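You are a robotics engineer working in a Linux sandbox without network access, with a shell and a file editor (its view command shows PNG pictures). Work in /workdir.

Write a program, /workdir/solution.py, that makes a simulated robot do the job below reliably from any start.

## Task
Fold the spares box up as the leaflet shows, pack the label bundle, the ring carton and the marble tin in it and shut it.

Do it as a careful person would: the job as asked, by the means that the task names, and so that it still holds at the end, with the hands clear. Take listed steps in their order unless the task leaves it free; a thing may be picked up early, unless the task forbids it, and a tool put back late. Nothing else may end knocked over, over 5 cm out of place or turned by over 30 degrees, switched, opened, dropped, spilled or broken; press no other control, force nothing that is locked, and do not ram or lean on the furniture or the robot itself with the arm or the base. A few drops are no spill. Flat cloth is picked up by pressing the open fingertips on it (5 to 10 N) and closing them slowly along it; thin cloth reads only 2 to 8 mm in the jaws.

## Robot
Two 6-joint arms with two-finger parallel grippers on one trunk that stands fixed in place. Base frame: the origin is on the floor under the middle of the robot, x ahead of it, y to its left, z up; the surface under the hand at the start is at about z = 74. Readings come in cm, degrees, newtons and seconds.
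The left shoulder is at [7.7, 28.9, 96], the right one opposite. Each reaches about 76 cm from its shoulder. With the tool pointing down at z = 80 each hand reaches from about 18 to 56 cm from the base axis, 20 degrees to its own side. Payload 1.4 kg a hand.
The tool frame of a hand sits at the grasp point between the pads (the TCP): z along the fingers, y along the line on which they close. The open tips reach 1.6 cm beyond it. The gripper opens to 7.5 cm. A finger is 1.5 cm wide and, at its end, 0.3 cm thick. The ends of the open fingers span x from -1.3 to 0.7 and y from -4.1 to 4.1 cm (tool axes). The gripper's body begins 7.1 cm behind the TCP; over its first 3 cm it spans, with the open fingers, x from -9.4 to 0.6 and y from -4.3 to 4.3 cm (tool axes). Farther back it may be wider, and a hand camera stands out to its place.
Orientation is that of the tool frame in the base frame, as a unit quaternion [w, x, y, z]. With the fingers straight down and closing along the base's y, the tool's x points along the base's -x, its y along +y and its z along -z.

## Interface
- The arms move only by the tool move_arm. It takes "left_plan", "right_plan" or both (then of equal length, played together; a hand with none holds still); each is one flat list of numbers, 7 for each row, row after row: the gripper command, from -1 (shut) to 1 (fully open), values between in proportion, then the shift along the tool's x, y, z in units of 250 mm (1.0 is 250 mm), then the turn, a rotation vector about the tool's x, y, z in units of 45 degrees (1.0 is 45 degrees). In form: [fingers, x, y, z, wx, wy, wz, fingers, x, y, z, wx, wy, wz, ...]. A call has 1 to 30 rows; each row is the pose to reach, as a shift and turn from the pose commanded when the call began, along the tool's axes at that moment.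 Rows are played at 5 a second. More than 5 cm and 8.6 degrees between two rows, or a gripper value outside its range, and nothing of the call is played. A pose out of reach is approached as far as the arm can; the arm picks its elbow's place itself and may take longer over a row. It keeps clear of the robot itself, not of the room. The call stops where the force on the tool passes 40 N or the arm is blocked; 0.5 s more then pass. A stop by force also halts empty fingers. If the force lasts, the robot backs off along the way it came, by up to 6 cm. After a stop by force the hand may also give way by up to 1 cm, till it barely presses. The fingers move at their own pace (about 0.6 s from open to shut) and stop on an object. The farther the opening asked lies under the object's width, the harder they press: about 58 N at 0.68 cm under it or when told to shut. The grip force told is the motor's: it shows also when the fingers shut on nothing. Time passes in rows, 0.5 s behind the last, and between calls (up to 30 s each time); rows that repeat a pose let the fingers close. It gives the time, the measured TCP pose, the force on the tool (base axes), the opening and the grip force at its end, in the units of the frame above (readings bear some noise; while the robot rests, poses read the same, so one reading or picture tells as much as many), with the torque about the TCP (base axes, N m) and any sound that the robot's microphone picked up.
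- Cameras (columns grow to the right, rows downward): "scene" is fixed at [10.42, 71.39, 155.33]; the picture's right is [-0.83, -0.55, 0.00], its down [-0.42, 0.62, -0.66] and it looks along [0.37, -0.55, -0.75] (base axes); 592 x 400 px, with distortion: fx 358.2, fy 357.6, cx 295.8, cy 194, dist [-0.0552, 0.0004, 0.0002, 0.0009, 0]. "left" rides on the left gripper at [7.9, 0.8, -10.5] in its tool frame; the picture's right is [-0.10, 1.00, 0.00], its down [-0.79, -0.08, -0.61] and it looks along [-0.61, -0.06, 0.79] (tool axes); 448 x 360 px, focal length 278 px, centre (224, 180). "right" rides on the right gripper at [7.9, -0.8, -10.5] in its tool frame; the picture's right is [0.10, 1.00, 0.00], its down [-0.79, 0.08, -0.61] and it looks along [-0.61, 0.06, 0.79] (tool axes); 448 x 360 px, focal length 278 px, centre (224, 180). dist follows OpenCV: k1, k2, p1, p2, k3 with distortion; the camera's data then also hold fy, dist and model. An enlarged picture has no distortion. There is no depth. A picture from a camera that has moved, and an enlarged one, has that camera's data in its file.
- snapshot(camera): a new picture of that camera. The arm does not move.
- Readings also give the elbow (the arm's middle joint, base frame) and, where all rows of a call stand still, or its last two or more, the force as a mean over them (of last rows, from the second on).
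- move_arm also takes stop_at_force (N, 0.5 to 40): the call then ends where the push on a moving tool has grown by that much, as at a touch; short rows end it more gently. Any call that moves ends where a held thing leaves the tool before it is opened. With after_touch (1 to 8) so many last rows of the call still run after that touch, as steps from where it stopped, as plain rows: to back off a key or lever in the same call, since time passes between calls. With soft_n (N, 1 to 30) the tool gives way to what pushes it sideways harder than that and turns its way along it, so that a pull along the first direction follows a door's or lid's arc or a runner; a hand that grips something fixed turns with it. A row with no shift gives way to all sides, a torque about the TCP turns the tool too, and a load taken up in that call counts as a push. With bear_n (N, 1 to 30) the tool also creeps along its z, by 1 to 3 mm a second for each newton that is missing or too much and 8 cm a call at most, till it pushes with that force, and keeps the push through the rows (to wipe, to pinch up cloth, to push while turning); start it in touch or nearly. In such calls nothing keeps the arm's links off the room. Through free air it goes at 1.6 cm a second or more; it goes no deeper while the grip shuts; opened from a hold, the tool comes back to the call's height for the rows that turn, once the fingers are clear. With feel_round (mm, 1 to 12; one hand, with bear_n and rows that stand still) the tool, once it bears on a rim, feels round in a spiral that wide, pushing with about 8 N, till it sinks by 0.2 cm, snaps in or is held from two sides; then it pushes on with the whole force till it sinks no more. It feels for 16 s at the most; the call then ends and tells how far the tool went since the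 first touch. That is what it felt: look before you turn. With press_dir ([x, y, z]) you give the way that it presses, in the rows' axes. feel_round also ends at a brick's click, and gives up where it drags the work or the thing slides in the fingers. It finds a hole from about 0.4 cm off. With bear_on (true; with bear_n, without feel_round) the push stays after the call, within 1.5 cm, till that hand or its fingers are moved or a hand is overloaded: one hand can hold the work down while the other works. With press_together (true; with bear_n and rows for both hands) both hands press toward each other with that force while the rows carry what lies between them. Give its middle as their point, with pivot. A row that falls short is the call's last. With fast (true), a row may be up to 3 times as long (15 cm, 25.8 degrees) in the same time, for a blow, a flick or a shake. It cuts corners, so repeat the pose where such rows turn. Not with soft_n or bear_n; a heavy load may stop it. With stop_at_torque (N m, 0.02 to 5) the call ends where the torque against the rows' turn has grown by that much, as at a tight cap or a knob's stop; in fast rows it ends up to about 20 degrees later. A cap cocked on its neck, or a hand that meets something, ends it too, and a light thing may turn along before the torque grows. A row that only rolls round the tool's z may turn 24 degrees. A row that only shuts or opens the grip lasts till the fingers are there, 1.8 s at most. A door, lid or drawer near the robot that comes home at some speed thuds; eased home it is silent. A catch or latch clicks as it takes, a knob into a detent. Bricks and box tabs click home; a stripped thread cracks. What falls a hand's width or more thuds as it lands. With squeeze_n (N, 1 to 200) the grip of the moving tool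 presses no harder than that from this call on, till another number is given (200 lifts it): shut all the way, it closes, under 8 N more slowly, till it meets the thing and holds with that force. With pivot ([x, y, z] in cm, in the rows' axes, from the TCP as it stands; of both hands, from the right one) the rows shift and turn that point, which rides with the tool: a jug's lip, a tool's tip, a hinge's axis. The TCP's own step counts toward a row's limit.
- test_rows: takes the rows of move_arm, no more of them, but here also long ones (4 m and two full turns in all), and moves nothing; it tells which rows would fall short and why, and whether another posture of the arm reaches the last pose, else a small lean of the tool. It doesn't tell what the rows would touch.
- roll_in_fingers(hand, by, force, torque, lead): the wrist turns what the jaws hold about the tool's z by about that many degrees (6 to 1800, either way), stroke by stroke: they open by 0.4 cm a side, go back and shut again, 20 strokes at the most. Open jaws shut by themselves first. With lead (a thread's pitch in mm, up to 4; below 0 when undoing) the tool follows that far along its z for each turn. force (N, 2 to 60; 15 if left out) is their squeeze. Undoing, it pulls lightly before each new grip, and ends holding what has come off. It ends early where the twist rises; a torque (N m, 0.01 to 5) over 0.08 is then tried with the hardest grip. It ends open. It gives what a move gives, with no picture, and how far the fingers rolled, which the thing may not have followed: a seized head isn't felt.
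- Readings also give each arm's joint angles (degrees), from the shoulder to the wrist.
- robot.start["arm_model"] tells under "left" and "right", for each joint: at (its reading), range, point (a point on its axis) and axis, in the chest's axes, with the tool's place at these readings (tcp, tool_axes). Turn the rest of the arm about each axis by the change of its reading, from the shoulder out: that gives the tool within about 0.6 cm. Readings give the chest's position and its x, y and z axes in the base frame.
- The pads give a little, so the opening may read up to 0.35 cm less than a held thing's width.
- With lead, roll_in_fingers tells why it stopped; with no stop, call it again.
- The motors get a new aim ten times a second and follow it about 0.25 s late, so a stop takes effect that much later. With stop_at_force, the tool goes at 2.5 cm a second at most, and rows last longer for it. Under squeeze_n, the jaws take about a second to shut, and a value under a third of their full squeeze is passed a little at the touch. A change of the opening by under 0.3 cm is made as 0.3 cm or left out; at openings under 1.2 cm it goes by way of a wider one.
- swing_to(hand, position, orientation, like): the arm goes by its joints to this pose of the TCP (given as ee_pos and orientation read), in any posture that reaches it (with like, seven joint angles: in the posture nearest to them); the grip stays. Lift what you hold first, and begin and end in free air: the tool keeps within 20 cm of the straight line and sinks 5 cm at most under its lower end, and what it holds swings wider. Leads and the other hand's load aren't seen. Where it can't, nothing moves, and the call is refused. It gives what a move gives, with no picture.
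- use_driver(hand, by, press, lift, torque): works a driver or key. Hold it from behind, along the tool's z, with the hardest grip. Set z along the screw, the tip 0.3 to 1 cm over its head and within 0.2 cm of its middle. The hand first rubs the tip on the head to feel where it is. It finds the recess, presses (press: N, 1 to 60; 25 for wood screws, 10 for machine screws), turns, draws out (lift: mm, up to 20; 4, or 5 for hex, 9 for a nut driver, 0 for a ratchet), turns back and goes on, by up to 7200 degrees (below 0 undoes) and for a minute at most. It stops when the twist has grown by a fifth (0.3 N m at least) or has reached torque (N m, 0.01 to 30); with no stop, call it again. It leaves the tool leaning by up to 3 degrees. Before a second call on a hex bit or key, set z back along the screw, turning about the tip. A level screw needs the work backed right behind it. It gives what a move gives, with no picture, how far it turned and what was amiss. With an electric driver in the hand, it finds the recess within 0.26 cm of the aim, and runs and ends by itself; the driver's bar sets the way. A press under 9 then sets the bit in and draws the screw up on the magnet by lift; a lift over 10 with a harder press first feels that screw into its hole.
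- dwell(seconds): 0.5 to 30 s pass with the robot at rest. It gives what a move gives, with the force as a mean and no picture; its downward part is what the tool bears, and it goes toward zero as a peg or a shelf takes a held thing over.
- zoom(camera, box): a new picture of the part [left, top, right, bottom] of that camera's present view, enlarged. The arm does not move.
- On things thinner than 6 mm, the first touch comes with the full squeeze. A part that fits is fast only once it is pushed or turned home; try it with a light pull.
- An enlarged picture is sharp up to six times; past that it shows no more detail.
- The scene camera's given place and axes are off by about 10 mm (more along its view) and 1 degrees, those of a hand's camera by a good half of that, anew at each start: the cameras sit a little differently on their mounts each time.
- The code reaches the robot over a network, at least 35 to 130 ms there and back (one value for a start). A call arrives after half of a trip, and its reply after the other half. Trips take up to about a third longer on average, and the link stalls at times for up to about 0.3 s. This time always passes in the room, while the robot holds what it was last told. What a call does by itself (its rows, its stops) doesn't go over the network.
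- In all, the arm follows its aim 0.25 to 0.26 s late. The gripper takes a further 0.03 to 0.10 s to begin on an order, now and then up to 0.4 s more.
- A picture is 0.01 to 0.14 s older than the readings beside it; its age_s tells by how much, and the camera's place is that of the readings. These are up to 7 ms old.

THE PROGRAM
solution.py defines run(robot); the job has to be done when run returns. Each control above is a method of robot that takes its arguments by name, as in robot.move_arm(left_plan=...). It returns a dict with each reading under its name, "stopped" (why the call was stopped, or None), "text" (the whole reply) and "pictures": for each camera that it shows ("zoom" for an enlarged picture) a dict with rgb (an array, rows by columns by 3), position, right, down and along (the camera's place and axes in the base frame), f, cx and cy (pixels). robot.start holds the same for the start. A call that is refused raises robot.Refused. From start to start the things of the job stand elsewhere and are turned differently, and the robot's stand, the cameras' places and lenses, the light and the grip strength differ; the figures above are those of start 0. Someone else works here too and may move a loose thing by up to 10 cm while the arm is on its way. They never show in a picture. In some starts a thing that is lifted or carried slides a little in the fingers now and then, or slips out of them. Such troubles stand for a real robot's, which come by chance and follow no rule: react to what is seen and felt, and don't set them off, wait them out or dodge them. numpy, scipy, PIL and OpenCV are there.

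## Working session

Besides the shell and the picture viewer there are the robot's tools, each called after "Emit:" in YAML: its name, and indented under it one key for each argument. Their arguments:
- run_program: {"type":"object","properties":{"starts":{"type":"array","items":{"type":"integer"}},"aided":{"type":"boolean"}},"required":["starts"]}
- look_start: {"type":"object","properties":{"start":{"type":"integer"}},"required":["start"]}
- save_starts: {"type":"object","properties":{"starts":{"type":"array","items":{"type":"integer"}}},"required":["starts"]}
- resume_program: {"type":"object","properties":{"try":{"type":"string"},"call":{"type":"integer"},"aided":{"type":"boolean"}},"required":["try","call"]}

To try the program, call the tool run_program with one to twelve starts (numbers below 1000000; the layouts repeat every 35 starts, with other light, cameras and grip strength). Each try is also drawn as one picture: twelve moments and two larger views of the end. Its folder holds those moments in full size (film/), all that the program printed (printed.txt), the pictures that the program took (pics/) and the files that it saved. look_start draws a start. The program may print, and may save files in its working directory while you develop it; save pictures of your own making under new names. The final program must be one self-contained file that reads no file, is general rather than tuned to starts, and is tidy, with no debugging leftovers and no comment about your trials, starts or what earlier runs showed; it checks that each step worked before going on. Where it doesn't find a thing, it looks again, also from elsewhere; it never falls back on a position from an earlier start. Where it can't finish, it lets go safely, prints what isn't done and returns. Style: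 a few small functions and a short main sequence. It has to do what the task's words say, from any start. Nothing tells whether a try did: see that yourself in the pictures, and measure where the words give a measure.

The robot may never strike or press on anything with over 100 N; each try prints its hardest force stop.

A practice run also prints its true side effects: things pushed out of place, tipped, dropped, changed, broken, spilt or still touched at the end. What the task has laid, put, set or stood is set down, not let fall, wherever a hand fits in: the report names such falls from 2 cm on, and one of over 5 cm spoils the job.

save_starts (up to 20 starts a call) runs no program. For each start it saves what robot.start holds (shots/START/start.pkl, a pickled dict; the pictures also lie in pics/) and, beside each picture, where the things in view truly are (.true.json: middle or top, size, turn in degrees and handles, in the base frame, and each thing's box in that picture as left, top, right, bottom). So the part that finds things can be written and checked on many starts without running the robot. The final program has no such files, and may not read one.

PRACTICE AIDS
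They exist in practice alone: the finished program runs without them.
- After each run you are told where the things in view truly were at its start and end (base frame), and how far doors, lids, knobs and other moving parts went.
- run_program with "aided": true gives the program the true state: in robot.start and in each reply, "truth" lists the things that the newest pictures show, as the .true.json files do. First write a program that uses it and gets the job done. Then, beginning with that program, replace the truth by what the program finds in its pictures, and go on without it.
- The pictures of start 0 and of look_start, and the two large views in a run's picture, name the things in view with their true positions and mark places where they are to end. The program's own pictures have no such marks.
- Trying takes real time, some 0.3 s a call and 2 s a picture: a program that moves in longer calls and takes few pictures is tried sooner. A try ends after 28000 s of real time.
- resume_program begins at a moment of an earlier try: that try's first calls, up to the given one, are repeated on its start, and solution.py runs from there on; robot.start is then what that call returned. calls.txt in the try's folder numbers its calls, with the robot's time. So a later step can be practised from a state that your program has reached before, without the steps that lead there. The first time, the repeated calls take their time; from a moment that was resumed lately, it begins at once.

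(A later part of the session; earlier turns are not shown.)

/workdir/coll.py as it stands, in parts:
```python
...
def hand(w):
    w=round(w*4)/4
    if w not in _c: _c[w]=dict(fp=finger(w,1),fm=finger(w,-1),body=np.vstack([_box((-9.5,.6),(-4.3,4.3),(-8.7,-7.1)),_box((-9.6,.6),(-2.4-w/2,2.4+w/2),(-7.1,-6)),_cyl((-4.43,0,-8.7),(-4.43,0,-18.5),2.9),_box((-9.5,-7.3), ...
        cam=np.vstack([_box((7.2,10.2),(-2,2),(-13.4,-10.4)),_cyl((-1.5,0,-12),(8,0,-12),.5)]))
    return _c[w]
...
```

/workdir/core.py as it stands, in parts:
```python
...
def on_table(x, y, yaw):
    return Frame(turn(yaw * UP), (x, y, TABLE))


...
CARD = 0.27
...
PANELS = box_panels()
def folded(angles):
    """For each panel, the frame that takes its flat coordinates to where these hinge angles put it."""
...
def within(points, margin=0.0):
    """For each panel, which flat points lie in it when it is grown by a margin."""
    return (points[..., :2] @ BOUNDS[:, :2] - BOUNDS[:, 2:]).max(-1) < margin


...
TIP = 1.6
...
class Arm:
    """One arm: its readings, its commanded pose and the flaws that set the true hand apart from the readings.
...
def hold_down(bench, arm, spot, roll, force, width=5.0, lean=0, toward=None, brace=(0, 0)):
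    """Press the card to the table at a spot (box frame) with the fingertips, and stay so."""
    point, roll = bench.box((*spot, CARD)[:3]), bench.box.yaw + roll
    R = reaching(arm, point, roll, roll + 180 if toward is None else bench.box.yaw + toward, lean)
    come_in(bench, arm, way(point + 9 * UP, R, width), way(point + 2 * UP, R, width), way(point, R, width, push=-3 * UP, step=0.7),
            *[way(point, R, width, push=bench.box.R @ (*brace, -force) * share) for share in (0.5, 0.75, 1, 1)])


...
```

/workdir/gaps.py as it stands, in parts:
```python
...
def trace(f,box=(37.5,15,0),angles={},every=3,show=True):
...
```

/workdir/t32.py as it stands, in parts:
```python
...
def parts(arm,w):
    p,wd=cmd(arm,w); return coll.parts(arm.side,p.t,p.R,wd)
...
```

```bash
cd /workdir && cat parts/7_pack.py; cat dev.py full.py res.sh
```

```text
# ---------------------------------------------------------------- the three things

Thing = namedtuple("Thing", "name length width height tints spot")
THINGS = (Thing("label bundle", 9.2, 3.7, 1.8, [(-4.4, 6.8, -2.4), (2, 0, -2)], (0, 4.2, 180)),
          Thing("ring carton", 7.0, 4.6, 2.1, [(2.2, -3.4, 1.2), (2, -2, 0)], (-4.1, -1.7, 180)),
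          Thing("marble tin", 5.5, 5.5, 2.1, [(-3, 0, 3)], (4.0, -1.9, 270)))
LOOKOUTS = ((28, -13, 96, 180, 14, 180), (44, -11, 94, 185, 6, 5), (38, -22, 94, 180, 0, 0), (38, -2, 90, 215, 20, 50),
            (30, -8, 92, 260, 10, 170), (52, -10, 90, 190, 20, 10))
CELL = 0.2
PLAN = np.dstack(np.meshgrid(np.arange(10, 86, CELL), np.arange(-40, 26, CELL), TABLE + 1))
ROSE = np.array([heading(angle) for angle in range(0, 360, 15)])
GRIP_LEAN = 20


def stances(thing):
    """The thing as it lies flat and, unless it is round, as it lies on its side."""
    return [thing, thing._replace(width=thing.height, height=thing.width)][:1 + (thing.length > thing.width)]


def outline(thing, margin=0.0):
    """Points round a thing's foot, in its own frame."""
    half = np.array([thing.length, thing.width, 0]) / 2 + (margin, margin, 0)
    return ROSE * half if thing.length == thing.width else ROSE / abs(ROSE).max(1, keepdims=True) * half


def from_above(picture, image):
    """An image that goes with a hand's picture, as a plan of the table."""
    return sample(np.float32(image), pixels(picture, picture["camera"].inv(PLAN)))


def find_thing(picture, thing, tolerance):
    """The frame on the table of the patch in the picture that has the thing's colour and outline; None if there is none."""
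    light = np.log(blurred(picture["rgb"], 0.7) + 8)
    tinted = from_above(picture, np.all(light @ np.transpose(thing.tints) > 1, -1) * picture["clear"]) > 0.5
    count, patches = cv2.connectedComponents(np.uint8(blurred(tinted, 5) > 0.12))
    eye, body, found = picture["camera"].t, np.r_[outline(thing), outline(thing) + thing.height * UP], [(tolerance, None)]

    def extent(place):
        rays = on_table(*place)(body) - eye
        return ((eye + rays * (TABLE + 1 - eye[2]) / rays[:, 2:]) @ ROSE.T).max(0)

    for patch in range(1, count):
        cells = PLAN[(patches == patch) & tinted]
        if 0.3 < len(cells) * CELL ** 2 / (thing.length * max(thing.width, thing.height)) < 2.5:
            seen = np.percentile(cells @ ROSE.T, 99.8, axis=0) + CELL
            for yaw in (20, 65, 110, 155):
                fit = least_squares(lambda place: extent(place) - seen, (*cells.mean(0)[:2], yaw), x_scale=(1, 1, 15))
                found.append((np.sqrt(np.mean(fit.fun ** 2)), on_table(*fit.x)))
    return min(found, key=lambda item: item[0])[1]


def look_for(bench, thing):
    """Find a thing with the right hand's camera, from one lookout after another; gives its place and the picture."""
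    for stance, view in product(stances(thing), LOOKOUTS):
        bench.move(bench.right, way(np.array(view[:3]), pointing(*view[3:]), step=3.5), squeeze_n=200)
        picture = bench.look(bench.right)
        place = find_thing(picture, stance, 0.7)
        if place:
            return place, picture
    raise Stuck(f"the {thing.name} wasn't found")


def look_closely(bench, thing, place, R):
    """Hang the open hand over a thing; gives its stance and its exact place."""
    bench.move(bench.right, way(place.t + 3 * UP - 8 * R[:, 2], R, step=3))
    picture = bench.look(bench.right)
    for stance in stances(thing):
        seen = find_thing(picture, stance, 0.55)
        if seen and np.linalg.norm(seen.t - place.t) < 4:
            return stance, seen
    raise Stuck(f"the {thing.name} isn't where it was seen")


def grip_for(arm, thing, place, least=7):
    """The handiest orientation in which the arm can take a thing at this place; None if there is none."""
    def ease(R):
        tool = way(place.t, R).tool
        return min(leeway(arm.side, Frame(t=-arm.flaws[12:15]) @ tool), 16) - 100 * arm.crowding(tool) - 2 * R[1, 0]

    rolls = np.arange(180, 300, 15) if thing.length == thing.width else place.yaw + np.array([0, 180])
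    best = max((pointing(roll, GRIP_LEAN, roll + 180) for roll in rolls), key=ease)
    return best if ease(best) + 2 * best[1, 0] > least else None


def room_on_table(picture, thing, place):
    """A plan of how far each spot is from anything seen on the table, apart from this thing."""
    light, seen = from_above(picture, np.log(blurred(picture["rgb"], 1.5) + 8)), from_above(picture, picture["clear"]) > 0.9
    odd = light - np.median(light[seen & (abs(PLAN[..., 1] + 14) < 8)], axis=0)
    taken = seen & (abs(odd @ np.transpose([(6, -6, 0), (0, 6, -6), (0, 1.3, 0)])).max(-1) > 1)
    taken &= np.any(abs(place.inv(PLAN)[..., :2]) > (thing.length / 2 + 2, thing.width / 2 + 2), -1)
    return cv2.distanceTransform(np.uint8(blurred(taken, 2) < 0.6), cv2.DIST_L2, 3) * CELL


def lies_well(bench, thing, place, needed, margin=0.0):
    """Whether the thing is off the spots that the box needs, and can be gripped."""
    return not needed(place(outline(thing, margin))) and grip_for(bench.right, thing, place, 9 + 7 * margin) is not None


def free_place(bench, thing, place, picture, needed):
    """The nearest place on the bare table where the thing lies well."""
    room, corners = room_on_table(picture, thing, place), place(outline(thing))
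    shifts = np.array([(x, y, 0) for x in range(-20, 15) for y in range(-18, 15)])
    shifts = shifts[np.all((place.t + shifts)[:, :2] > (min(place.t[0], 33) - 0.1, min(place.t[1], -17) - 0.1), 1)]
    shifts = shifts[np.linalg.norm(shifts, axis=1) > 2.9]
    there, halfway = (sample(room, (corners + share * shifts[:, None] - PLAN[0, 0]) / CELL).min(1) for share in (1, 0.5))
    costs = np.linalg.norm(shifts, axis=1) - 5 * np.minimum(there, 2.5) - 8 * np.minimum(halfway, 1)
    targets = (Frame(t=shift) @ place for shift in shifts[np.argsort(costs)])
    return next((target for target in targets if lies_well(bench, thing, target, needed, 0.8)), place)


def drag(bench, thing, place, target):
    """Draw a thing over the table under the shut fingers."""
    def posture(arm, point):
        return turn((0, np.interp(point[0], (22, 29), (20, 0)), 0)) @ reaching(arm, point, 275, margin=12)

    thing, place = look_closely(bench, thing, place, posture(bench.right, place.t + 2 * UP))
    spot = place.R.T @ heading(bearing(place.t - SHOULDER["right"])) * 0.9 + thing.height * UP
    slide(bench, {bench.right: spot}, place, Frame(place.R, target.t), posture, 5)


def make_room(bench, thing, needed):
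    """Draw a thing to where it lies well, unless it does already; gives its place."""
    for attempt in range(4):
        place, picture = look_for(bench, thing)
        if lies_well(bench, thing, place, needed):
            return place
        drag(bench, thing, place, free_place(bench, thing, place, picture, needed))
    raise Stuck(f"the {thing.name} couldn't be drawn clear")


def pick(bench, thing, place):
    """Grip a thing gently, across its width."""
    arm = bench.right
    thing, place = look_closely(bench, thing, place, grip_for(arm, thing, place))
    R, width = grip_for(arm, thing, place), min(thing.width + 2.9, OPEN)
    if R is None:
        raise Stuck(f"the {thing.name} is out of reach")
    bench.move(arm, way(place.t + 3.5 * UP, R, width), *[way(place.t, R, width, push=-2 * UP, step=0.9)] * 2)
    if arm.tip()[2] > TABLE + 1.1:
        raise Stuck(f"a finger came down on the {thing.name}")
    bench.move(arm, way(place.t, R, width))
    bench.grip(arm, 10)
    if abs(arm.width - thing.width) > 0.8:
        raise Stuck(f"the {thing.name} isn't in the fingers")


def put(bench, thing):
    """Carry the gripped thing over the wall, set it down on the box's floor and let it go."""
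    arm, (x, y, roll) = bench.right, thing.spot
    spot, R = bench.box(x, y, CARD), bench.box.R @ pointing(roll, GRIP_LEAN, roll + 180)
    bench.move(arm, Way(Frame(t=7.6 * UP) @ arm.goal.tool, 0, step=1.6), way(spot + 7.2 * UP, R, 0, step=2))
    bench.move(arm, way(spot + 1.5 * UP, R, 0, step=1.2), *[way(spot, R, 0, push=-2 * UP, step=0.5)] * 3)
    width = arm.width + 1.3
    bench.move(arm, *[way(spot, R, width)] * 4, way(spot + 3 * UP, R, width, step=1), way(spot + 9 * UP, R, width), squeeze_n=200)


def is_packed(bench, thing):
    """Look into the box, and tell whether the thing lies there."""
    bench.move(bench.right, way(bench.box(-3, -2, 11), bench.box.R @ pointing(195), step=3))
    picture = bench.look(bench.right)
    places = [(stance, find_thing(picture, stance, 0.7)) for stance in stances(thing)]
    return any(place and np.all(abs(bench.box.inv(place(outline(stance)))[:, :2] - (0, 0.6)) < (9.2, 7.0)) for stance, place in places)


def pack(bench, thing):
    def needed(points):
        return within(bench.box.inv(points), 2.5)[0].any() and not within(bench.box.inv(points))[0].all()

    park(bench, bench.left)
    pick(bench, thing, make_room(bench, thing, needed))
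    put(bench, thing)


import sys,pickle,numpy as np,cv2,traceback,time
import core; from core import *
np.set_printoptions(precision=2,suppress=True,linewidth=200)
_log=open('log.txt','w')
def log(*a): print(*a,file=_log,flush=True)
def fm(v): return ','.join('%.1f'%x for x in v)
class D: truth={}; verbose=True; last=None; n0=0
def short(n): return ''.join(w[0] for w in n.split())+('d' if n=='lid' else '')
def tru(r):
    T={t['name'].replace('spares box ',''):t for t in r.get('truth',[])}
    if T: D.now=T; D.truth.update(T)
def angs():
    x=D.now.get('spares box'); s=f"[{fm(x['centre'][:2])} {x['yaw']:g}{' T%g'%x['tilt'] if x['tilt'] else ''}] " if x else ''
    ch=[]
    for n,t in D.now.items():
        if 'now' in t and abs(t['now']-D.shown.get(n,0))>0.9: ch.append(short(n)+'=%.0f'%t['now']); D.shown[n]=t['now']
    if s==D.shown.get(0): s=''
    elif s: D.shown[0]=s
    return s+' '.join(ch)
D.shown={}; D.now={}
_take=Bench.take; _mb=Bench.move_both; _pic=Bench.picture; _wait=Bench.wait
def ideal(a):
    j=joints_for(a.side,a.goal.tool); return j-bent(j,a.flaws)
def take(b,r):
    tru(r); D.last=r; _take(b,r)
    for l in r['text'].split('\n'):
        if any(w in l.lower() for w in ('click','thud','sound','crack','heard')): log('SOUND',l[:150])
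    if MOCK:
        for a in (b.left,b.right): a.joints=ideal(a)
    return r
def caller():
    f=sys._getframe(2)
    while f.f_code.co_name in ('move','work'): f=f.f_back
    return f.f_code.co_name[:9]
def mb(b,routes,**k):
    try: told=_mb(b,routes,**k)
    except Stuck as e: log('STUCK',str(e)[:200],[l[-110:] for l in D.last['text'].split('\n') if 'short' in l]); why(b,routes); raise
    if D.verbose and b.box is not None and caller() not in ('survey','park'):
        log(D.n0+b.robot._n,caller(),*[f"{a.side[0]} {fm(b.box.inv(a.tip()))} e{fm(b.box.R.T@(a.tip()-a.goal.tool(0,0,TIP)))} F{','.join('%.0f'%v for v in b.box.R.T@a.force)} w{a.width:.1f}" for a in routes],angs())
    return told
D.rows={}; _plan=Arm.plan
def plan(a,rows): D.rows[a.side]=rows; return _plan(a,rows)
Arm.plan=plan
def why(b,routes):
    import re,coll; m=re.search(r'\(row (\d+): the arm would meet',D.last['text'])
    if not m: return
    P={a.side:(D.rows[a.side][int(m.group(1))-1] if a in routes else D.rows[a.side][-1])[0] for a in (b.left,b.right)}
    log('model gap',coll.dist(*[coll.parts(h,P[h].t,P[h].R,7.5) for h in P]),*[h[0]+' '+fm(P[h].t)+' j'+fm(joints_for(h,P[h])) for h in P])
def pic(b,c):
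    r=b.robot.snapshot(camera=c); tru(r); p=r['pictures'][c]
    D.pics.append(dict(cam=c,pic=p,camera=getattr(b,c).camera if c!='scene' else None,box=b.box,angles=dict(b.angles),truth=dict(D.now),n=D.n0+b.robot._n,hands={a.side:(a.tool,a.width) for a in (b.left,b.right)}))
    x=angs()
    if x and D.verbose: log('  pic',x)
    return p
def wait(b,s):
    r=_wait(b,s)
    if D.verbose: log('wait',angs())
    return r
D.pics=[]
Bench.take=take; Bench.move_both=mb; Bench.picture=pic; Bench.wait=wait
def see(b,tag='',c=(0,0,3),r=20):
    p=D.scene; Y=stated_camera(p).inv(b.box(*c)); u,v=pixels(p,Y); w=p['f']*r/Y[2]
    x=b.robot.zoom(camera='scene',box=[int(max(0,u-w)),int(max(0,v-w*.67)),int(min(592,u+w)),int(min(400,v+w*.67))]); tru(x)
    if not MOCK: D.pics.append(dict(cam='zoom',pic=x['pictures']['zoom'],box=b.box,angles=dict(b.angles),truth=dict(D.truth),n=D.n0+b.robot._n,hands={a.side:(a.tool,a.width) for a in (b.left,b.right)}))
    log('see',tag,angs())
def state(tag=''): log(tag,{short(n):round(t['now']) for n,t in D.truth.items() if abs(t.get('now',0))>.9})
def save(b,tag):
    r=b.robot; b.robot=None; n=D.n0+r._n; pickle.dump((b,D.scene,n,D.truth),open(f'ck_{tag}.pkl','wb')); b.robot=r; log('CK',tag,n)
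def load(robot,path,call=None):
    b,D.scene,n,D.truth=pickle.load(open('/workdir/'+path,'rb')); b.robot=robot; b.stopped=None; b.clicks=getattr(b,"clicks",0); b.locked=getattr(b,"locked",()); D.n0=(call or n)-robot._n; b.take(robot.start); return b
def fresh(robot):
    D.scene=robot.start['pictures']['scene']; tru(robot.start); D.n0=-robot._n; return Bench(robot)
def truebox(b):
    t=D.truth['spares box']; return on_table(*t['centre'][:2],t['yaw'])
def guard(f):
    def run(robot):
        try: f(robot)
        except Exception: log(*[f'{f.name}:{f.lineno}' for f in traceback.extract_tb(sys.exc_info()[2])][1:],repr(sys.exc_info()[1])[:200])
        pickle.dump(D.pics,open('pics.pkl','wb'))
    return run
def mockup(b):
    import os
    b.box=on_table(float(os.environ.get('XC',37.5)),float(os.environ.get('YC',15)),0); park(b,b.left,b.right)
    if not os.environ.get('FF'): core.STIFFNESS[:]=1e9
MOCK=sys.argv[0].endswith('mock.py')

NAMES={'front wall':'front','wall top':'top','inner wall':'inner','back wall':'back','lid':'lid'}
def tname(n):
    w=n.split(); sg=-1 if 'left' in w else 1
    if 'side' in w: return ('side',sg)
    if 'ear' in w: return ('ear',sg,-1 if 'front' in w else 1)
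    if 'wing' in w: return ('wing',sg)
    if 'flap' in w: return 'flap'
    return NAMES.get(n)
def tangles(T=None): return {tname(n):t['now'] for n,t in (T or D.truth).items() if 'now' in t and tname(n)}
def cheat(b,tag=''):
    if MOCK: return
    see(b,tag)
    if not hasattr(b,'off'): b.off=b.box@truebox(b).inv; log('off',fm(b.box.t-truebox(b).t),b.box.yaw-truebox(b).yaw)
    b.box=b.off@truebox(b); b.angles=tangles()

def measure_cheat(b,pics):
    if MOCK: return
    for p in D.pics[-len(pics):]: p['survey']=True
    v=D.verbose; D.verbose=False; x=b.robot.zoom(camera='scene',box=[0,0,592,400]) if False else None
    if not hasattr(b,'off'): b.off=b.box@truebox(b).inv; log('off',fm(b.box.t-truebox(b).t),b.box.yaw-truebox(b).yaw)
    b.box=b.off@truebox(b); b.angles=tangles(); D.now=dict(D.truth); D.verbose=v
    for p,q in zip(D.pics[-len(pics):],pics): p['true']=(b.box,dict(b.angles)); p['pic']=q
    D.shown=dict(D.seen); log(D.n0+b.robot._n,'survey',angs()); D.seen=dict(D.shown)
D.seen={}

def auto(robot,pattern):
    import glob
    def gap(p):
        b=pickle.load(open(p,'rb'))[0]
        return sum(np.abs(a.joints-joints_for(a.side,pose_in(robot.start,a.side))).sum() for a in (b.left,b.right))
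    ps=sorted(glob.glob('/workdir/runs/'+pattern)); p=min(ps,key=gap); log('loaded',p[14:],'%.2f'%gap(p))
    b=load(robot,p[9:]); D.now=dict(D.truth); angs(); D.seen=dict(D.shown); return b

_ft=core.find_thing
def ft(p,t,tol):
    f=_ft(p,t,tol); x=D.now.get(t.name)
    log('  find',t.name[:5],fm([*f.t[:2],f.yaw]) if f else None,'true',fm([*x['centre'],x['yaw'],x['tilt']]) if x else None); return f
core.find_thing=ft
_fp=core.free_place
def fp(*a):
    f=_fp(*a); log('  target',fm(f.t[:2])); return f
core.free_place=fp

_measure=core.measure_box
def nm(k): return k if isinstance(k,str) else k[0][0]+''.join('-+'[v>0] for v in k[1:])
def measure_log(b,pics,expected):
    if MOCK: return
    prior=(b.box,dict(b.angles)); f=_measure(b,pics,expected)
    for p,q in zip(D.pics[-len(pics):],pics): p['pic']=q; p['fit']=(b.box,dict(b.angles)); p['expected']=expected; p['locked']=b.locked
    if 'spares box' not in D.truth:
        log(D.n0+b.robot._n,'survey m%.0f'%f.merit,fm([*b.box.t[:2],b.box.yaw]),*['%s=%.0f'%(nm(k),v) for k,v in b.angles.items() if k in expected or abs(v-prior[1].get(k,0))>6]); return f
    if not hasattr(b,'off'): b.off=b.box@truebox(b).inv; log('off',fm(b.box.t-truebox(b).t),b.box.yaw-truebox(b).yaw)
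    tb=b.off@truebox(b); ta=tangles(); t=D.truth['spares box']
    for p in D.pics[-len(pics):]: p['true']=(tb,ta)
    e=np.r_[tb.inv(b.box.t)[:2],b.box.yaw-tb.yaw]
    log(D.n0+b.robot._n,'survey m%.0f'%f.merit,fm([*b.box.t[:2],b.box.yaw]),*(['ERR',fm(e)] if max(abs(e)/(.6,.6,1.8))>1 else []),*(['T%g'%t['tilt']] if t['tilt'] else []),
        *['%s=%.0f(%+.0f)'%(nm(k),v,b.angles.get(k,0)-v) for k,v in ta.items() if (k in expected and not(k[0]=='ear' and v<0)) or abs(b.angles.get(k,0)-v)>8 or abs(v-D.prev.get(k,0))>15]); D.prev=ta
    return f
D.prev={}
core.measure_box=measure_log
_tried=core.tried
def tried_log(b,step,*a):
    ok=_tried(b,step,*a)
    if not ok: log('NOTE broken off')
    return ok
core.tried=tried_log
def steps(b,first='set_up',last='shut_box'):
    names=[f.__name__ for f in STEPS.values()]
    for n in names[names.index(first):names.index(last)+1]:
        D.verbose=n!='set_up'; getattr(core,n)(b); save(b,n)
import sys; sys.path.insert(0,'/workdir')
from dev import *
@guard
def run(robot):
    b=fresh(robot); steps(b); park(b,b.left,b.right); state()
# res.sh PATTERN FIRST [LAST]
cat > /workdir/solution.py <<X
import sys; sys.path.insert(0,'/workdir')
from dev import *
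@guard
def run(robot):
    b=auto(robot,'$1'); steps(b,'$2','${3:-shut_box}'); park(b,b.left,b.right); state()
X
```

```bash
cd /workdir && cat parts/2_vis.py; cat gaps.py
```

```text
# ---------------------------------------------------------------- the box's shape

CARD = 0.27
Panel = namedtuple("Panel", "parent hinge axis corners")


def both(corners):
    """Complete the corners of a panel that is symmetric about the box's middle line."""
    return corners + [(-x, y) for x, y in reversed(corners)]


def box_panels():
    """The blank's panels in flat box coordinates, each after its parent; -1 is the near side."""
    panels = {
        "floor": Panel(None, (0, 0), (1, 0), both([(10.15, -7.9), (10.15, 7.9)])),
        "front": Panel("floor", (0, -7.9), (-1, 0), both([(10.2, -13.23), (10.2, -7.9)])),
        "top": Panel("front", (0, -13.23), (-1, 0), both([(9.95, -13.92), (9.95, -13.23)])),
        "inner": Panel("top", (0, -13.92), (-1, 0), both(
            [(3.9, -19.1), (4.1, -19.4), (7.1, -19.4), (7.3, -19.1), (9.7, -19.1), (9.93, -13.92)])),
        "back": Panel("floor", (0, 7.9), (1, 0), both([(10.1, 7.9), (10.1, 13.19)])),
        "lid": Panel("back", (0, 13.19), (1, 0), both([(9.7, 13.19), (9.7, 27.92)])),
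        "flap": Panel("lid", (0, 27.92), (1, 0), both([(9.3, 27.92), (8.3, 32.35)])),
    }
    ear = [(10.4, 7.57), (15.3, 7.57), (15.3, 11.5), (14.3, 13.45), (10.4, 13.45)]
    wing = [(9.7, 13.7), (11.3, 14.6), (12.8, 16.3), (14.15, 18.6), (14.15, 25.4), (9.7, 27.2)]
    for s in (-1, 1):
        side = [(10.15, -7.57), (15.45, -7.57), (15.45, 7.57), (10.15, 7.57)]
        panels["side", s] = Panel("floor", (s * 10.15, 0), (0, -s), [(s * x, y) for x, y in side][::s])
        panels["wing", s] = Panel("lid", (s * 9.7, 0), (0, -s), [(s * x, y) for x, y in wing][::s])
        for e in (-1, 1):
            panels["ear", s, e] = Panel(("side", s), (0, e * 7.57), (e, 0), [(s * x, e * y) for x, y in ear][::s * e])
    return panels


PANELS = box_panels()


def folded(angles):
    """For each panel, the frame that takes its flat coordinates to where these hinge angles put it."""
    frames = {None: Frame()}
    turns = turn([angles.get(name, 0) * np.array([*panel.axis, 0.0]) for name, panel in PANELS.items()])
    for (name, panel), R in zip(PANELS.items(), turns):
        pivot = np.array([*panel.hinge, CARD / 2])
        frames[name] = frames[panel.parent] @ Frame(R, pivot - R @ pivot)
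    return np.array([frames[name].R for name in PANELS]), np.array([frames[name].t for name in PANELS])


def bounds(corners):
    """The eight lines (outward normal, offset) that bound a panel, taken as convex."""
    hull = cv2.convexHull(np.float32(corners))[:, 0]
    sides = np.roll(hull, -1, axis=0) - hull
    outward = np.c_[sides[:, 1], -sides[:, 0]] / np.linalg.norm(sides, axis=1)[:, None]
    return np.resize(np.c_[outward, (hull * outward).sum(1)], (8, 3)).T


BOUNDS = np.array([bounds(panel.corners) for panel in PANELS.values()])


def within(points, margin=0.0):
    """For each panel, which flat points lie in it when it is grown by a margin."""
    return (points[..., :2] @ BOUNDS[:, :2] - BOUNDS[:, 2:]).max(-1) < margin


def panel_edges(step=0.5):
    """Points along the cut edges and creases: their panel, the panel beyond (-1 for none), flat place and outward normal."""
    found = []
    for number, panel in enumerate(PANELS.values()):
        corners = np.array(panel.corners)
        for a, b in zip(corners, np.roll(corners, -1, axis=0)):
            length = np.linalg.norm(b - a)
            count, normal = round(length / step), np.array([b[1] - a[1], a[0] - b[0]]) / length
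            found += [(number, *(a + (b - a) * (k + 0.5) / count), CARD / 2, *normal, 0) for k in range(count if length > 0.5 else 0)]
    owners, points, normals = np.array(found)[:, 0].astype(int), np.array(found)[:, 1:4], np.array(found)[:, 4:]
    beyond = within(points + 0.05 * normals) & (np.arange(len(PANELS))[:, None] != owners)
    beyond = np.where(beyond.any(0), beyond.argmax(0), -1)
    return [part[beyond < owners] for part in (owners, beyond, points, normals)]


EDGE_PANEL, EDGE_BEYOND, EDGE_POINT, EDGE_NORMAL = panel_edges()


def place_points(frames, owners, points):
    return np.einsum("nij,nj->ni", frames[0][owners], points) + frames[1][owners]


def from_panels(frames, point):
    """A point of the box frame in each panel's flat coordinates."""
    return np.einsum("pji,pj->pi", frames[0], point - frames[1])


def card_depth(frames, eye, points, margin=0.0):
    """Where rays from the eye through points first meet the card: 1 is at the point, infinity nowhere."""
    start, rays = from_panels(frames, eye)[:, None], (points - eye) @ frames[0]
    share = (CARD / 2 - start[..., 2]) / np.where(abs(rays[..., 2]) < 1e-6, 1e-6, rays[..., 2])
    return np.where((share > 0) & within(start + share[..., None] * rays, margin), share, np.inf).min(0)


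# ---------------------------------------------------------------- pictures

def stated_camera(picture):
    return Frame(np.column_stack([picture["right"], picture["down"], picture["along"]]), picture["position"])


def pixels(picture, points):
    """Where points, given in the camera's frame, show in its picture."""
    x, y = (points[..., k] / np.maximum(points[..., 2], 0.1) for k in (0, 1))
    if "dist" in picture:
        k1, k2, p1, p2, k3 = picture["dist"]
        r = np.minimum(x * x + y * y, 2)
        gain = 1 + r * (k1 + r * (k2 + r * k3))
        x, y = x * gain + 2 * p1 * x * y + p2 * (r + 2 * x * x), y * gain + p1 * (r + 2 * y * y) + 2 * p2 * x * y
    return np.stack([picture["f"] * x + picture["cx"], picture.get("fy", picture["f"]) * y + picture["cy"]], -1)


def sample(image, at, border=cv2.BORDER_CONSTANT):
    at = at.astype(np.float32)
    return cv2.remap(image, at[..., 0], at[..., 1], cv2.INTER_LINEAR, borderMode=border)


def blurred(image, blur):
    return cv2.GaussianBlur(np.float32(image), (0, 0), blur)


def brightness(picture):
    """The picture's log brightness, less its greyness, so that the card stands out from whatever lies behind it."""
    rgb = blurred(picture["rgb"], 0.8)
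    return np.log(np.maximum(rgb[..., 0] + 0.5 * rgb[..., 1] - 0.8 * rgb[..., 2], 0) + 8)


def brown_parts(picture):
    """Where the picture is brown, as card and table are, and not grey, as the robot is."""
    rgb = blurred(picture["rgb"], 0.8) + 4
    return cv2.erode(np.float32((rgb[..., 0] - rgb[..., 2]) / (rgb[..., 0] + rgb[..., 2]) > 0.13), np.ones((3, 3)))


FINGER_HULL = np.array([(x, y, z) for x, z, thick in ((0.7, 1.7, 0.5), (-1.3, 1.7, 0.5), (0.7, -5.5, 2.5), (-9.6, -5.5, 2.5))
                        for y in (0, thick)])


def past_fingers(picture, mount, width):
    """Where a hand's picture isn't taken up by the hand itself."""
    clear = np.ones(picture["rgb"].shape[:2], np.float32)
    clear[int(0.75 * len(clear)):] = 0
    for s in (-1, 1):
        corners = pixels(picture, mount.inv((FINGER_HULL + (0, width / 2, 0)) * (1, s, 1)))
        cv2.fillConvexPoly(clear, cv2.convexHull(np.int32(corners)), 0)
    return cv2.erode(clear, np.ones((11, 11)))


def slopes(light, usable, blur, floor):
    """The direction in which the brightness grows, weakened where it hardly changes."""
    slope = np.dstack(np.gradient(blurred(light, blur)))
    return (slope * (usable / (np.linalg.norm(slope, axis=-1) + floor))[..., None]).astype(np.float32)


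def rim(frames, eye):
    """The cut edges that the eye sees against the table: their panels, flat points and flat outward normals."""
    eyes = from_panels(frames, eye)[EDGE_PANEL] - EDGE_POINT
    facing = np.sign(eyes[:, 2]) * np.where((eyes * EDGE_NORMAL).sum(1) > 0, -1, 1)
    points = EDGE_POINT + np.outer(facing, UP) * CARD / 2
    free = np.isinf(card_depth(frames, eye, place_points(frames, EDGE_PANEL, EDGE_POINT + 0.45 * EDGE_NORMAL)))
    return EDGE_PANEL[free], points[free], EDGE_NORMAL[free]


def search_blank(picture, camera):
    """The place of the flat blank that fits the picture best, and how well (0 to 1)."""
    scale, half = 1.5, 57
    x, y = np.meshgrid(np.arange(-10, 100, 1 / scale), np.arange(-45, 75, 1 / scale), indexing="ij")
    at = pixels(picture, camera.inv(np.dstack([x, y, np.full_like(x, TABLE)])))
    slope = slopes(sample(brightness(picture), at, cv2.BORDER_REPLICATE), sample(brown_parts(picture), at), 0.8, 0.06)
    _, points, normals = rim(folded({}), 100 * UP)
    found = []
    for yaw in range(-180, 180, 3):
        stencil, R = np.zeros((2 * half + 1, 2 * half + 1, 2), np.float32), turn(yaw * UP)
        cells = np.round(points @ R.T * scale).astype(int) + half
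        np.add.at(stencil, (cells[:, 0], cells[:, 1]), -(normals @ R.T)[:, :2])
        score = sum(cv2.filter2D(slope[..., k], -1, stencil[..., k], borderType=cv2.BORDER_CONSTANT) for k in (0, 1))
        found.append((score.max() / len(points), x.flat[score.argmax()], y.flat[score.argmax()], yaw))
    score, *place = max(found)
    return on_table(*place), score


def nudged(frame, change):
    return Frame(turn(change[3:6]) @ frame.R, frame.t + change[:3])


def in_picture(picture, camera, frames, edges):
    """Pixels of edge points and the outward normals there."""
    owners, points, normals = edges
    at, on, out = (pixels(picture, camera.inv(place_points(frames, owners, points + 0.1 * shift)))
                   for shift in (0, np.cross(UP, normals), normals))
    across = (on - at)[:, ::-1] * (1, -1)
    across /= np.linalg.norm(across, axis=1, keepdims=True) + 1e-9
    return at, across * np.sign(((out - at) * across).sum(1))[:, None]


def edge_offsets(light, clear, at, across, reach):
    """How far along each normal the picture falls from bright to dark, and where it clearly does."""
    steps = np.arange(-reach - 2, reach + 2.1, 0.5)
    lines = at[:, None] + steps[:, None] * across[:, None]
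    values, usable, steps = sample(light, lines), sample(clear, lines) > 0.9, steps[2:-2]
    fall = np.where(usable[:, :-4] & usable[:, 4:], values[:, :-4] - values[:, 4:], 0)
    best = (fall * (1 - 0.5 * (steps / (reach + 1)) ** 2))[:, 1:-1].argmax(1) + 1
    a, b, c = (fall[np.arange(len(best)), best + k] for k in (-1, 0, 1))
    return steps[best] + 0.25 * np.clip((a - c) / np.minimum(a - 2 * b + c, -1e-6), -2, 2), (b > 0.07) & (a > 0) & (c > 0)


def aim_camera(picture, camera, sweep=10):
    """Turn a roughly known camera (box frame) till the flat blank's outline lies on the picture's edges."""
    slope = slopes(brightness(picture), picture["clear"], 3, 0.02)[..., ::-1].copy()
    frames = folded({})
    edges = [part[::2] for part in rim(frames, camera.t)]
    swings = [(i, j) for i in range(-sweep, sweep + 1) for j in range(-sweep, sweep + 1)]
    found = []
    for twist in range(-8, 9, 2):
        R = camera.R @ turn([(i, j, twist) for i, j in swings])
        across = in_picture(picture, Frame(camera.R @ turn(twist * UP), camera.t), frames, edges)[1]
        score = -(sample(slope, pixels(picture, (edges[1] - camera.t) @ R)) * across).sum((1, 2))
        found.append((score.max(), R[score.argmax()]))
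    return Frame(max(found, key=lambda item: item[0])[1], camera.t)


def fit_edges(picture, model, spread, reaches):
    """Fit the numbers that model turns into (camera in the box frame, panel frames) to the picture's edges.

    They are expected near zero, within spread. Gives them, their information matrix and the matched points' panels.
    """
    light, x, prior = brightness(picture), np.zeros(len(spread)), np.diag(1.0 / np.square(spread))
    for reach in reaches:
        camera, frames = model(x)
        edges = rim(frames, camera.t)
        at, across = in_picture(picture, camera, frames, edges)
        offset, clear = edge_offsets(light, picture["clear"], at, across, reach)
        owners, points, target, across = edges[0][clear], edges[1][clear], ((at * across).sum(1) + offset)[clear], across[clear]

        def miss(x):
            camera, frames = model(x)
            return (pixels(picture, camera.inv(place_points(frames, owners, points))) * across).sum(1) - target

        error = miss(x)
        slope = np.array([(miss(x + 0.01 * step) - error) / 0.01 for step in np.eye(len(x))]).T
        change = np.zeros(len(x))
        for _ in range(5):
            weight = 0.25 / (1 + ((error + slope @ change) / (reach / 3)) ** 2) ** 2
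            information = (slope.T * weight) @ slope
            change = -np.linalg.solve(information + prior, (slope.T * weight) @ error + prior @ x)
        x = x + change
    return x, information, owners[abs(miss(x)) < 1.5]


def fingertip_pixels(pictures):
    """Where the two open fingertips show: they stay grey while the brown ground behind them changes."""
    rgb = np.array([picture["rgb"] for picture in pictures], np.float32)
    tint = blurred(np.percentile(rgb[..., 0] - rgb[..., 2], 70, axis=0), 0.7)
    tips = []
    for columns in (slice(85, 205), slice(240, 360)):
        part = tint[95:215, columns]
        grey = part < (np.median(part[:15]) + np.percentile(part, 3)) / 2.4
        labels = cv2.connectedComponents(grey.astype(np.uint8))[1]
        rows, cols = np.nonzero(labels == np.bincount(labels[-1][labels[-1] > 0]).argmax())
        tips.append((cols[rows < rows.min() + 5].mean() + columns.start, rows.min() + 95))
    return np.array(tips)


"""per-call clearances (commanded poses, with feedforward) of a step: arm pairs / hand pairs"""
import sys,pickle,numpy as np
sys.path.insert(0,'/workdir')
import core,coll,mock,kin
from core import *
from scipy.spatial import cKDTree
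def two(A,B):
    best={0:(15,'',''),1:(15,'','')}
    for k,a in A.items():
        t=cKDTree(a)
        for l,b in B.items():
            arm=int(k in coll.ARM or l in coll.ARM)
            d=t.query(b[::2],distance_upper_bound=best[arm][0]+2.1)[0].min()-2*arm
            if d<best[arm][0]: best[arm]=(d,k,l)
    return best
def axes(P):
    L=[]
    for h in ('left','right'):
        T,_,p=chain(h,joints_for(h,Frame(P[h][1],P[h][0]))); t=np.linspace(0,1,21)[:,None]; p=np.vstack([p[:5],T(-4.43,0,-10)])
        L.append(np.vstack([p[i]+t*(p[i+1]-p[i]) for i in (1,2,3,4)]))
    D=np.linalg.norm(L[0][:,None]-L[1][None],axis=2); D[63:,63:]+=6; D[42:63,63:]+=2; D[63:,42:63]+=2; i,j=np.unravel_index(D.argmin(),D.shape)
    return D[i,j],'ufwh'[i//21]+'ufwh'[j//21]
def trace(f,box=(37.5,15,0),angles={},every=3,show=True):
    r=mock.Mock(17); b=Bench(r); b.box=on_table(*box); b.angles=dict(angles); out=[]; st={'on':False}
    def move_arm(left_plan=None,right_plan=None,**kw):
        pl={h:np.reshape(v,(-1,7)) for h,v in (('left',left_plan),('right',right_plan)) if v is not None}
        P0=dict(r.P); n=len(next(iter(pl.values()))); g={0:(15,'',''),1:(15,'','')}; lim=99; ax=(99,'')
        for i in range(n):
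            for h,v in pl.items():
                p0,R0=P0[h]; r.P[h]=(p0+R0@v[i,1:4]*25,R0@turn(v[i,4:]*45)); r.w[h]=(v[i,0]+1)*3.75
            if st['on'] and (i%every==0 or i==n-1):
                x=two(*[coll.parts(h,*r.P[h],r.w[h]) for h in ('left','right')]); g={k:min(g[k],x[k]) for k in g}
                ax=min(ax,axes(r.P)); lim=min(lim,*[leeway(h,Frame(r.P[h][1],r.P[h][0])) for h in pl])
        if st['on']:
            fr=sys._getframe(1)
            while fr.f_code.co_name in ('move','work','move_both','come_in','mb'): fr=fr.f_back
            out.append((fr.f_code.co_name[:7],g[1],g[0],lim,ax))
        return r.reply()
    r.move_arm=move_arm
    def take(reply):
        for a in (b.left,b.right):
            j=joints_for(a.side,a.goal.tool); a.joints=j-bent(j,a.flaws); a.width=a.goal.width; a.holding=True
        return reply
    b.take=take
    b.move_both({arm: arm.unwound([look_down(b, arm, y)]) for arm, y in {b.left: 33 if box[1] < 9 else 18, b.right: -14}.items()})
    st['on']=True
    try: f(b)
    except Stuck as e: print('Stuck',e)
    if show: print(' '.join(f"{n}:{a[0]:.1f}{a[1][:1]}{a[2][:1]}/{h[0]:.1f}/{x[0]:.1f}{x[1]}"+(f'!{l:.0f}' if l<3 else '') for n,a,h,l,x in out if a[0]<4 or h[0]<3 or l<3 or x[0]<16))
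    return out

def brief(f,box,angles={},every=3):
    o=trace(f,box,angles,every,False)
    a=min(o,key=lambda r:r[1]); h=min(o,key=lambda r:r[2]); x=min(o,key=lambda r:r[4])
    return f"arm {a[1][0]:.1f}{a[0][:4]} hand {h[2][0]:.1f}{h[0][:4]} axis {x[4][0]:.1f}{x[4][1]}{x[0][:4]} lim {min(r[3] for r in o):.0f}"
def walls(b,arm,extra=()):
    """gap of a hand (goal pose) to the tray's walls"""
    T=b.box.inv@arm.goal.tool; P=np.vstack([v@T.R.T+T.t for v in coll.hand(arm.goal.width).values()])
    B=[((-10.3,-8,0),(-10,7.7,5.5)),((10,-8,0),(10.3,7.7,5.5)),((-10.3,-8,0),(10.3,-7.1,5.6)),((-10.3,7.4,0),(-4.2,8.2,5.5)),((4.2,7.4,0),(10.3,8.2,5.5)),*extra]
    return min(np.linalg.norm(np.maximum(np.maximum(np.array(a)-P,P-np.array(c)),0),axis=1).min() for a,c in B)
```

```bash
cd /workdir && cat t44.py; cat coll.py | head -40; grep -n -B12 -A8 "STUCK" runs/128_start9/log.txt | cut -c1-220 | head -70
```

```text
from gaps import *
import itertools
Ts=((37.5,14.6,1),(39.5,16.3,3),(37.3,13,-2))
_plan=Arm.plan; b=Bench(mock.Mock(17)); out=[]
for along in (-2,1,3):
  L={}
  for T in Ts:
    L[T]=[]
    def plan(a,rows):
        if a.side=='left': L[T]+= [r[0] for r in rows[::4]]
        return _plan(a,rows)
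    Arm.plan=plan
    trace(lambda b:Lever(b,b.left,('side',-1),along,5.3,90,5.3,11).loosen((1.1,)).fold(159),T,every=99,show=False)
    L[T]=sorted(L[T][4:],key=lambda p:-p.t[0])[:12:4]+sorted(L[T][4:],key=lambda p:-chain('left',joints_for('left',p))[2][4][0])[:2]
  Arm.plan=_plan
  for x,off,roll,lean,tow in itertools.product((4,6,8),(4,5),(190,210,230,250,270),(30,35,40),(70,80,90,100,110)):
    y=along-off
    if y<-7.2: continue
    worst=[99,99,99]; poses=[]
    for T in Ts:
        b.box=on_table(*T); p=b.box(x,y,CARD); R=pointing(roll+T[2],lean,tow+T[2]); a=b.right
        w=way(p,R,0,push=b.box.R@(-6,0,-18)); a.goal=w; a.joints=a.joints_at(w.tool); a.command=w.tool; a.slack[:]=0
        if a.joints[2]<38 or w.tool(HAND_CORNERS)[:,2][[1,2,3,4,5,7,8,9,10,11]].min()<TABLE+1.3: worst[0]=0; break
        c=a.rows([w],[1])[-1][0]; lim=min(leeway('right',c),a.joints[2]-22)
        worst[0]=min(worst[0],lim)
        if lim<10: break
        tool,ax,pts=chain('right',a.joints); give=abs(np.degrees(np.cross(ax,tool(0,0,TIP)-pts)@w.push/100/STIFFNESS)).max()
        worst[1]=min(worst[1],*[axes({'left':(q.t,q.R),'right':(c.t,c.R)})[0] for q in L[T]]); poses.append(c)
    if worst[0]>=10 and give<13: out.append((round(float(worst[1]),1),round(worst[0]),round(give),'along',along,'off',off,x,roll,lean,tow,(poses,L)))
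out.sort(key=lambda o:-o[0])
for off in (4,5):
  for o in [o for o in out if o[6]==off][:7]:
    g=[two(coll.parts('left',q.t,q.R,7.5),coll.parts('right',c.t,c.R,0)) for T,c in zip(Ts,o[-1][0]) for q in o[-1][1][T][::2]]
    print(*o[:-1],'arm %.1f hand %.1f'%(min(x[1][0] for x in g),min(x[0][0] for x in g)))
import numpy as np
from kin import *
from scipy.spatial import cKDTree
def _box(x,y,z,d=0.7):
    g=[np.linspace(a,b,max(2,int((b-a)/d)+2)) for a,b in (x,y,z)]
    return np.stack(np.meshgrid(*g),-1).reshape(-1,3)
def _cyl(a,b,r,d=0.8):
    a,b=np.array(a,float),np.array(b,float); z=(b-a)/np.linalg.norm(b-a); x=np.cross(z,[0.3,0.5,0.81]); x/=np.linalg.norm(x); y=np.cross(z,x)
    t=np.linspace(0,2*np.pi,int(6.3*r/d)+3,endpoint=False); s=np.linspace(0,1,int(np.linalg.norm(b-a)/d)+2)
    return (a+s[:,None,None]*(b-a)+r*(np.cos(t)[None,:,None]*x+np.sin(t)[None,:,None]*y)).reshape(-1,3)
H=[0,1,2.5,4.5,6,7,7.6]; XB=[-.7,-1.9,-3.2,-5,-7,-9.6,-9.6]; TH=[.25,.42,.7,1.5,2.1,2.4,2.4]
def finger(w,s):
    P=[]
    for h in np.linspace(0,7.6,20):
        xs=np.linspace(np.interp(h,H,XB),0.6,int((0.6-np.interp(h,H,XB))/0.5)+2)
        for y in (0,np.interp(h,H,TH)): P+=[(x,s*(w/2+y),1.6-h) for x in xs]
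    return np.array(P)
_c={}
def hand(w):
    w=round(w*4)/4
    if w not in _c: _c[w]=dict(fp=finger(w,1),fm=finger(w,-1),body=np.vstack([_box((-9.5,.6),(-4.3,4.3),(-8.7,-7.1)),_box((-9.6,.6),(-2.4-w/2,2.4+w/2),(-7.1,-6)),_cyl((-4.43,0,-8.7),(-4.43,0,-18.5),2.9),_box((-9.5,-7.3),(-1.7,1.7),(-11,-8.7))]),
        cam=np.vstack([_box((7.2,10.2),(-2,2),(-13.4,-10.4)),_cyl((-1.5,0,-12),(8,0,-12),.5)]))
    return _c[w]
def parts(h,p,R,w):
    out={k:v@R.T+p for k,v in hand(w).items()}
    q=ik(h,p,R)
    if q is not None:
        _,_,ax,pt=fk(h,q); n=-np.cross(ax[1],(pt[4]-pt[3])/L3)
        out['wrist']=np.vstack([_cyl(pt[4]+2*n,pt[4]+8*n,3.1),_cyl(pt[3]-3.5*ax[1],pt[3]+3.5*ax[1],3.3),_cyl(pt[3],pt[4]+5*n,3.2),_cyl(pt[3],pt[3]+3*n,3.2)])
        out['fore']=_cyl(pt[2]+[0,0,2],pt[3],4.4,1.5)
    return out
ARM=('wrist','fore'); PAD=2.0
def dist(A,B,arm=False):
    best=(99,)
    for k,a in A.items():
        t=cKDTree(a)
        for l,b in B.items():
            if arm and not (k in ARM or l in ARM): continue
            d=t.query(b,distance_upper_bound=best[0]+PAD+.1)[0].min()-PAD*(k in ARM or l in ARM)
            if d<best[0]: best=(d,k,l)
315-464 let_go l -0.7,24.2,9.3 e-0.2,0.1,-0.1 F-0,-0,-2 w0.0 r -0.4,-17.2,9.3 e-0.0,-0.2,-0.1 F3,2,-1 w0.0 
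316-467 survey m669 37.2,3.7,-3.3
317-468 come_in r -2.3,-7.9,2.5 e-0.3,-0.3,-0.3 F0,-2,1 w4.0 
318-469 come_in l 10.1,21.8,-0.3 e-0.9,-0.2,-0.6 F1,-1,20 w0.0 
319-470 grip r -2.1,-7.4,2.7 e-0.1,0.2,-0.1 F0,-1,0 w0.9 
320-471 loosen_wi r 0.2,-7.3,6.8 e0.3,0.3,-0.2 F4,4,-1 w0.9 [39.6,4.9 -2 T21] rlw=21 bw=-2
321-472 let_go l 5.0,22.1,12.1 e-0.5,0.3,0.1 F4,-1,0 w0.0 [39.8,4.8 -3 T21] 
322-473 loosen_wi r -2.2,-7.7,2.7 e-0.2,-0.2,-0.1 F2,2,-1 w0.9 [38.5,4.4 -4] wt=90 rlw=17
323-474 release r -2.1,-7.7,2.7 e0.0,0.0,-0.0 F2,1,-1 w3.4 [38.6,4.4 -4] wt=90
324-475 let_go r -1.6,-17.5,9.5 e0.0,-0.1,-0.1 F1,3,-0 w3.4 bw=-0
325-478 survey m735 37.3,3.3,-4.3 w+=17(+3)
326-479 fold_lid_ l 11.1,19.9,12.9 e-0.1,0.2,-0.3 F-6,1,-1 w3.0 
327:STUCK stopped in row 26 (right hand): the force on the tool passed its limit at 95 N (the readings are from after the stop); the commanded pose is now the measured one []
328-481 release l 10.9,19.9,12.7 e-0.0,0.1,-0.2 F-5,-1,-2 w7.5 [20.9,9.0 -79 T3] llw=85 ld=-1 bw=-2 rbe=90
329-482 lift_clea l 10.9,20.0,12.6 e0.0,0.1,-0.1 F-5,-0,-0 w7.5 
330:STUCK the arms would meet ['oached as far as the arm can: row 9 (row 9: the arm would meet the other arm; short by 0.7 cm and 0.0 degrees)']
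331-model gap (np.float64(0.3084633072071936), 'fore', 'wrist') l 50.7,23.0,87.6 j-4.8,54.9,48.0,85.8,4.0,-89.1 r 36.2,20.5,88.7 j60.2,52.2,54.9,39.7,7.2,-47.4
332-SOUND heard: thud
333-484 lift_clea l 10.5,24.2,12.0 e-0.2,0.2,-0.6 F5,0,1 w7.5 [26.6,41.7 -2 T51] 
334-485 lift_clea r -3.0,12.0,14.7 e0.1,0.7,2.7 F3,4,0 w0.0 [22.7,41.0 -10] 
335-488 let_go l 4.6,23.9,11.8 e-0.0,0.2,-0.2 F5,-0,-1 w7.5 r -0.8,-16.7,14.3 e-0.1,-0.2,-0.2 F1,2,0 w0.0 
336-NOTE broken off
337-492 let_go l -0.3,32.8,16.9 e-0.2,-0.0,-0.0 F3,0,1 w0.0 r 0.2,-16.9,16.9 e0.0,-0.1,-0.0 F2,2,0 w0.0 
338-NOTE broken off
```

```bash
cd /workdir && cat > cards.py <<'X'
"""gap of the commanded hands to the card, row by row"""
from gaps import *
def cloud(angles,skip=('floor',)):
    fr=folded(angles); P=[];N=[]
    for i,(n,p) in enumerate(PANELS.items()):
        if n in skip: continue
        c=np.array(p.corners); g=np.stack(np.meshgrid(np.arange(c[:,0].min(),c[:,0].max()+.01,.3),np.arange(c[:,1].min(),c[:,1].max()+.01,.3),CARD/2),-1).reshape(-1,3)
        g=g[within(g,.01)[i]]; g=g@fr[0][i].T+fr[1][i]; g=g[g[:,2]>0.8]; P.append(g); N+=[n]*len(g)
    return cKDTree(np.vstack(P)),N
TRAY={('side',-1):90,('side',1):90,('ear',-1,-1):90,('ear',1,-1):90,('ear',-1,1):90,('ear',1,1):90,'front':90,'top':88,'inner':92}
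def rows_of(f,box,angles):
    out=[]; _plan=Arm.plan; on=[0]
    def plan(a,rows):
        if on[0]:
            fr=sys._getframe(1)
            while fr.f_code.co_name in ('move','work','move_both','<dictcomp>','mb'): fr=fr.f_back
            out.append((fr.f_code.co_name,a.side,rows))
        return _plan(a,rows)
    Arm.plan=plan
    def g(b): on[0]=1; f(b)
    trace(g,box,angles,99,False); Arm.plan=_plan
    return out
def card_gaps(f,box,angles,side,arm=False):
    tree,N=cloud(angles); B=on_table(*box).inv; res=[]
    for name,s,rows in rows_of(f,box,angles):
        if s!=side: continue
        L=[]
        for T,w in rows:
            best=(99,)
            for k,v in (coll.parts(s,T.t,T.R,w) if arm else {k:T(v) for k,v in coll.hand(w).items()}).items():
                d,i=tree.query(B(v)); j=d.argmin()
                if d[j]<best[0]: best=(d[j],k,N[i[j]],B(T(0,0,TIP)))
            L.append(best)
        res.append((name,L))
    return res
X
cat > t46.py <<'X'
from cards import *
np.set_printoptions(precision=1,suppress=True)
A={**TRAY,('wing',-1):90,('wing',1):17}
for box in ((37.3,3.3,-4.3),(37.2,3,0),(37.2,3,4)):
  for n,L in card_gaps(lambda b:hold_down(b,b.right,(-3,16),290,16,0,31,76,(3,1)),box,A,'right'):
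    print(box,[(i+1,round(l[0],1),l[1],l[2],l[3]) for i,l in enumerate(L) if l[0]<2.0 and i%2==1])
X
python t46.py | sed 's/np.float64//g; s/array//g'
```

```text
(37.3, 3.3, -4.3) [(22, (0.6), 'body', ('ear', -1, 1), ([-4.3, 14.5, -2.3])), (24, (0.1), 'body', ('side', -1), ([-5. , 10.5, -6.5])), (26, (0.1), 'body', ('ear', -1, 1), ([-5.6,  8.5, -8.3]))]
(37.2, 3, 0) [(22, (0.6), 'body', ('ear', -1, 1), ([-4.4, 14.6, -2.2])), (24, (0.1), 'body', ('side', -1), ([-5.4, 10.7, -6.3])), (26, (0.1), 'body', ('side', -1), ([-6.1,  8.9, -8. ]))]
(37.2, 3, 4) [(22, (1.5), 'body', ('ear', -1, 1), ([-4.1, 15.1, -1. ])), (24, (0.0), 'body', ('ear', -1, 1), ([-4.9, 12.7, -4.3])), (26, (0.1), 'body', ('ear', -1, 1), ([-6.4,  9.2, -7.7]))]
```

```bash
cd /workdir && ls runs/128_start9 | head -20; sed -n '478,482p' runs/128_start9/calls.txt | cut -c1-400; cat t42.py; grep -n "hold_down\|come_in r" runs/128_start{6,13,16,17,18,7}/log.txt | grep " r -[2-4]\.[0-9],1[4-7]" | cut -c1-200
```

```text
calls.txt
ck_fold_ears.pkl
ck_fold_front.pkl
ck_fold_sides.pkl
ck_set_up.pkl
film
film.png
log.txt
pics
pics.pkl
printed.txt
solution.py
478 1133.8 s snapshot
479 1140.8 s move_arm
480 1146.4 s move_arm
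481 1147.8 s move_arm
482 1148.6 s move_arm
from gaps import *
import glob
for T in ((37.5,14.6,1),(39.5,16,-3),(36.5,13,5),(41,14.6,1)):
    print(T,brief(lambda b:fold_side(b,('side',-1),159),T),'|',brief(lambda b:fold_side(b,('side',1),155),T))
for T in ((37.2,3,0),(37.6,5.4,-2)):
  for n in (('wing',-1),('wing',1),'flap'): print(n,T,brief(lambda b:fold_lid_panel(b,n,174 if n!='flap' else 98),T,{}))
for f in sorted(glob.glob('runs/126_*/ck_set_up.pkl')):
    b=pickle.load(open(f,'rb'))[0]; print(f[9:17],b.box.t[:2].round(1),near_side_place(b).t[0].round(1),end=' | ')
print()
P=pickle.load(open('runs/126_start8/pics.pkl','rb'))
t=THINGS[1]
for p in P:
    if p['n']>388 and p['n']<436 and p['cam']=='right':
        q=dict(p['pic'],camera=p['camera']); tool,w=p['hands']['right']; q['clear']=past_fingers(q,tool.inv@p['camera'],w)
        print(p['n'],[(lambda f: f and (f.t[:2].round(1),round(f.yaw)))(find_thing(q,s,0.55)) for s in stances(t)])
runs/128_start6/log.txt:211:330 come_in r -3.4,14.9,-0.0 e-0.4,-1.1,-0.3 F-6,-7,23 w0.0 
runs/128_start13/log.txt:207:334 come_in r -3.6,14.9,-0.1 e-0.6,-1.1,-0.4 F-4,-3,22 w0.0 [35.3,3.8 -1] 
runs/128_start16/log.txt:192:327 come_in r -3.4,15.0,0.0 e-0.4,-1.0,-0.3 F-4,-4,22 w0.0 [39.0,5.6 1] 
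runs/128_start17/log.txt:204:314 come_in r -3.5,15.1,0.2 e-0.5,-0.9,-0.1 F-5,-5,22 w0.0 [38.0,4.2 -1] 
runs/128_start18/log.txt:205:340 come_in r -3.5,15.0,-0.0 e-0.5,-1.0,-0.3 F-3,-4,22 w0.0 [37.2,4.1 -1] 
runs/128_start7/log.txt:252:389 come_in r -3.9,15.2,0.1 e-0.9,-0.8,-0.2 F-3,-2,25 w0.0 [38.1,4.8 -1] 
```

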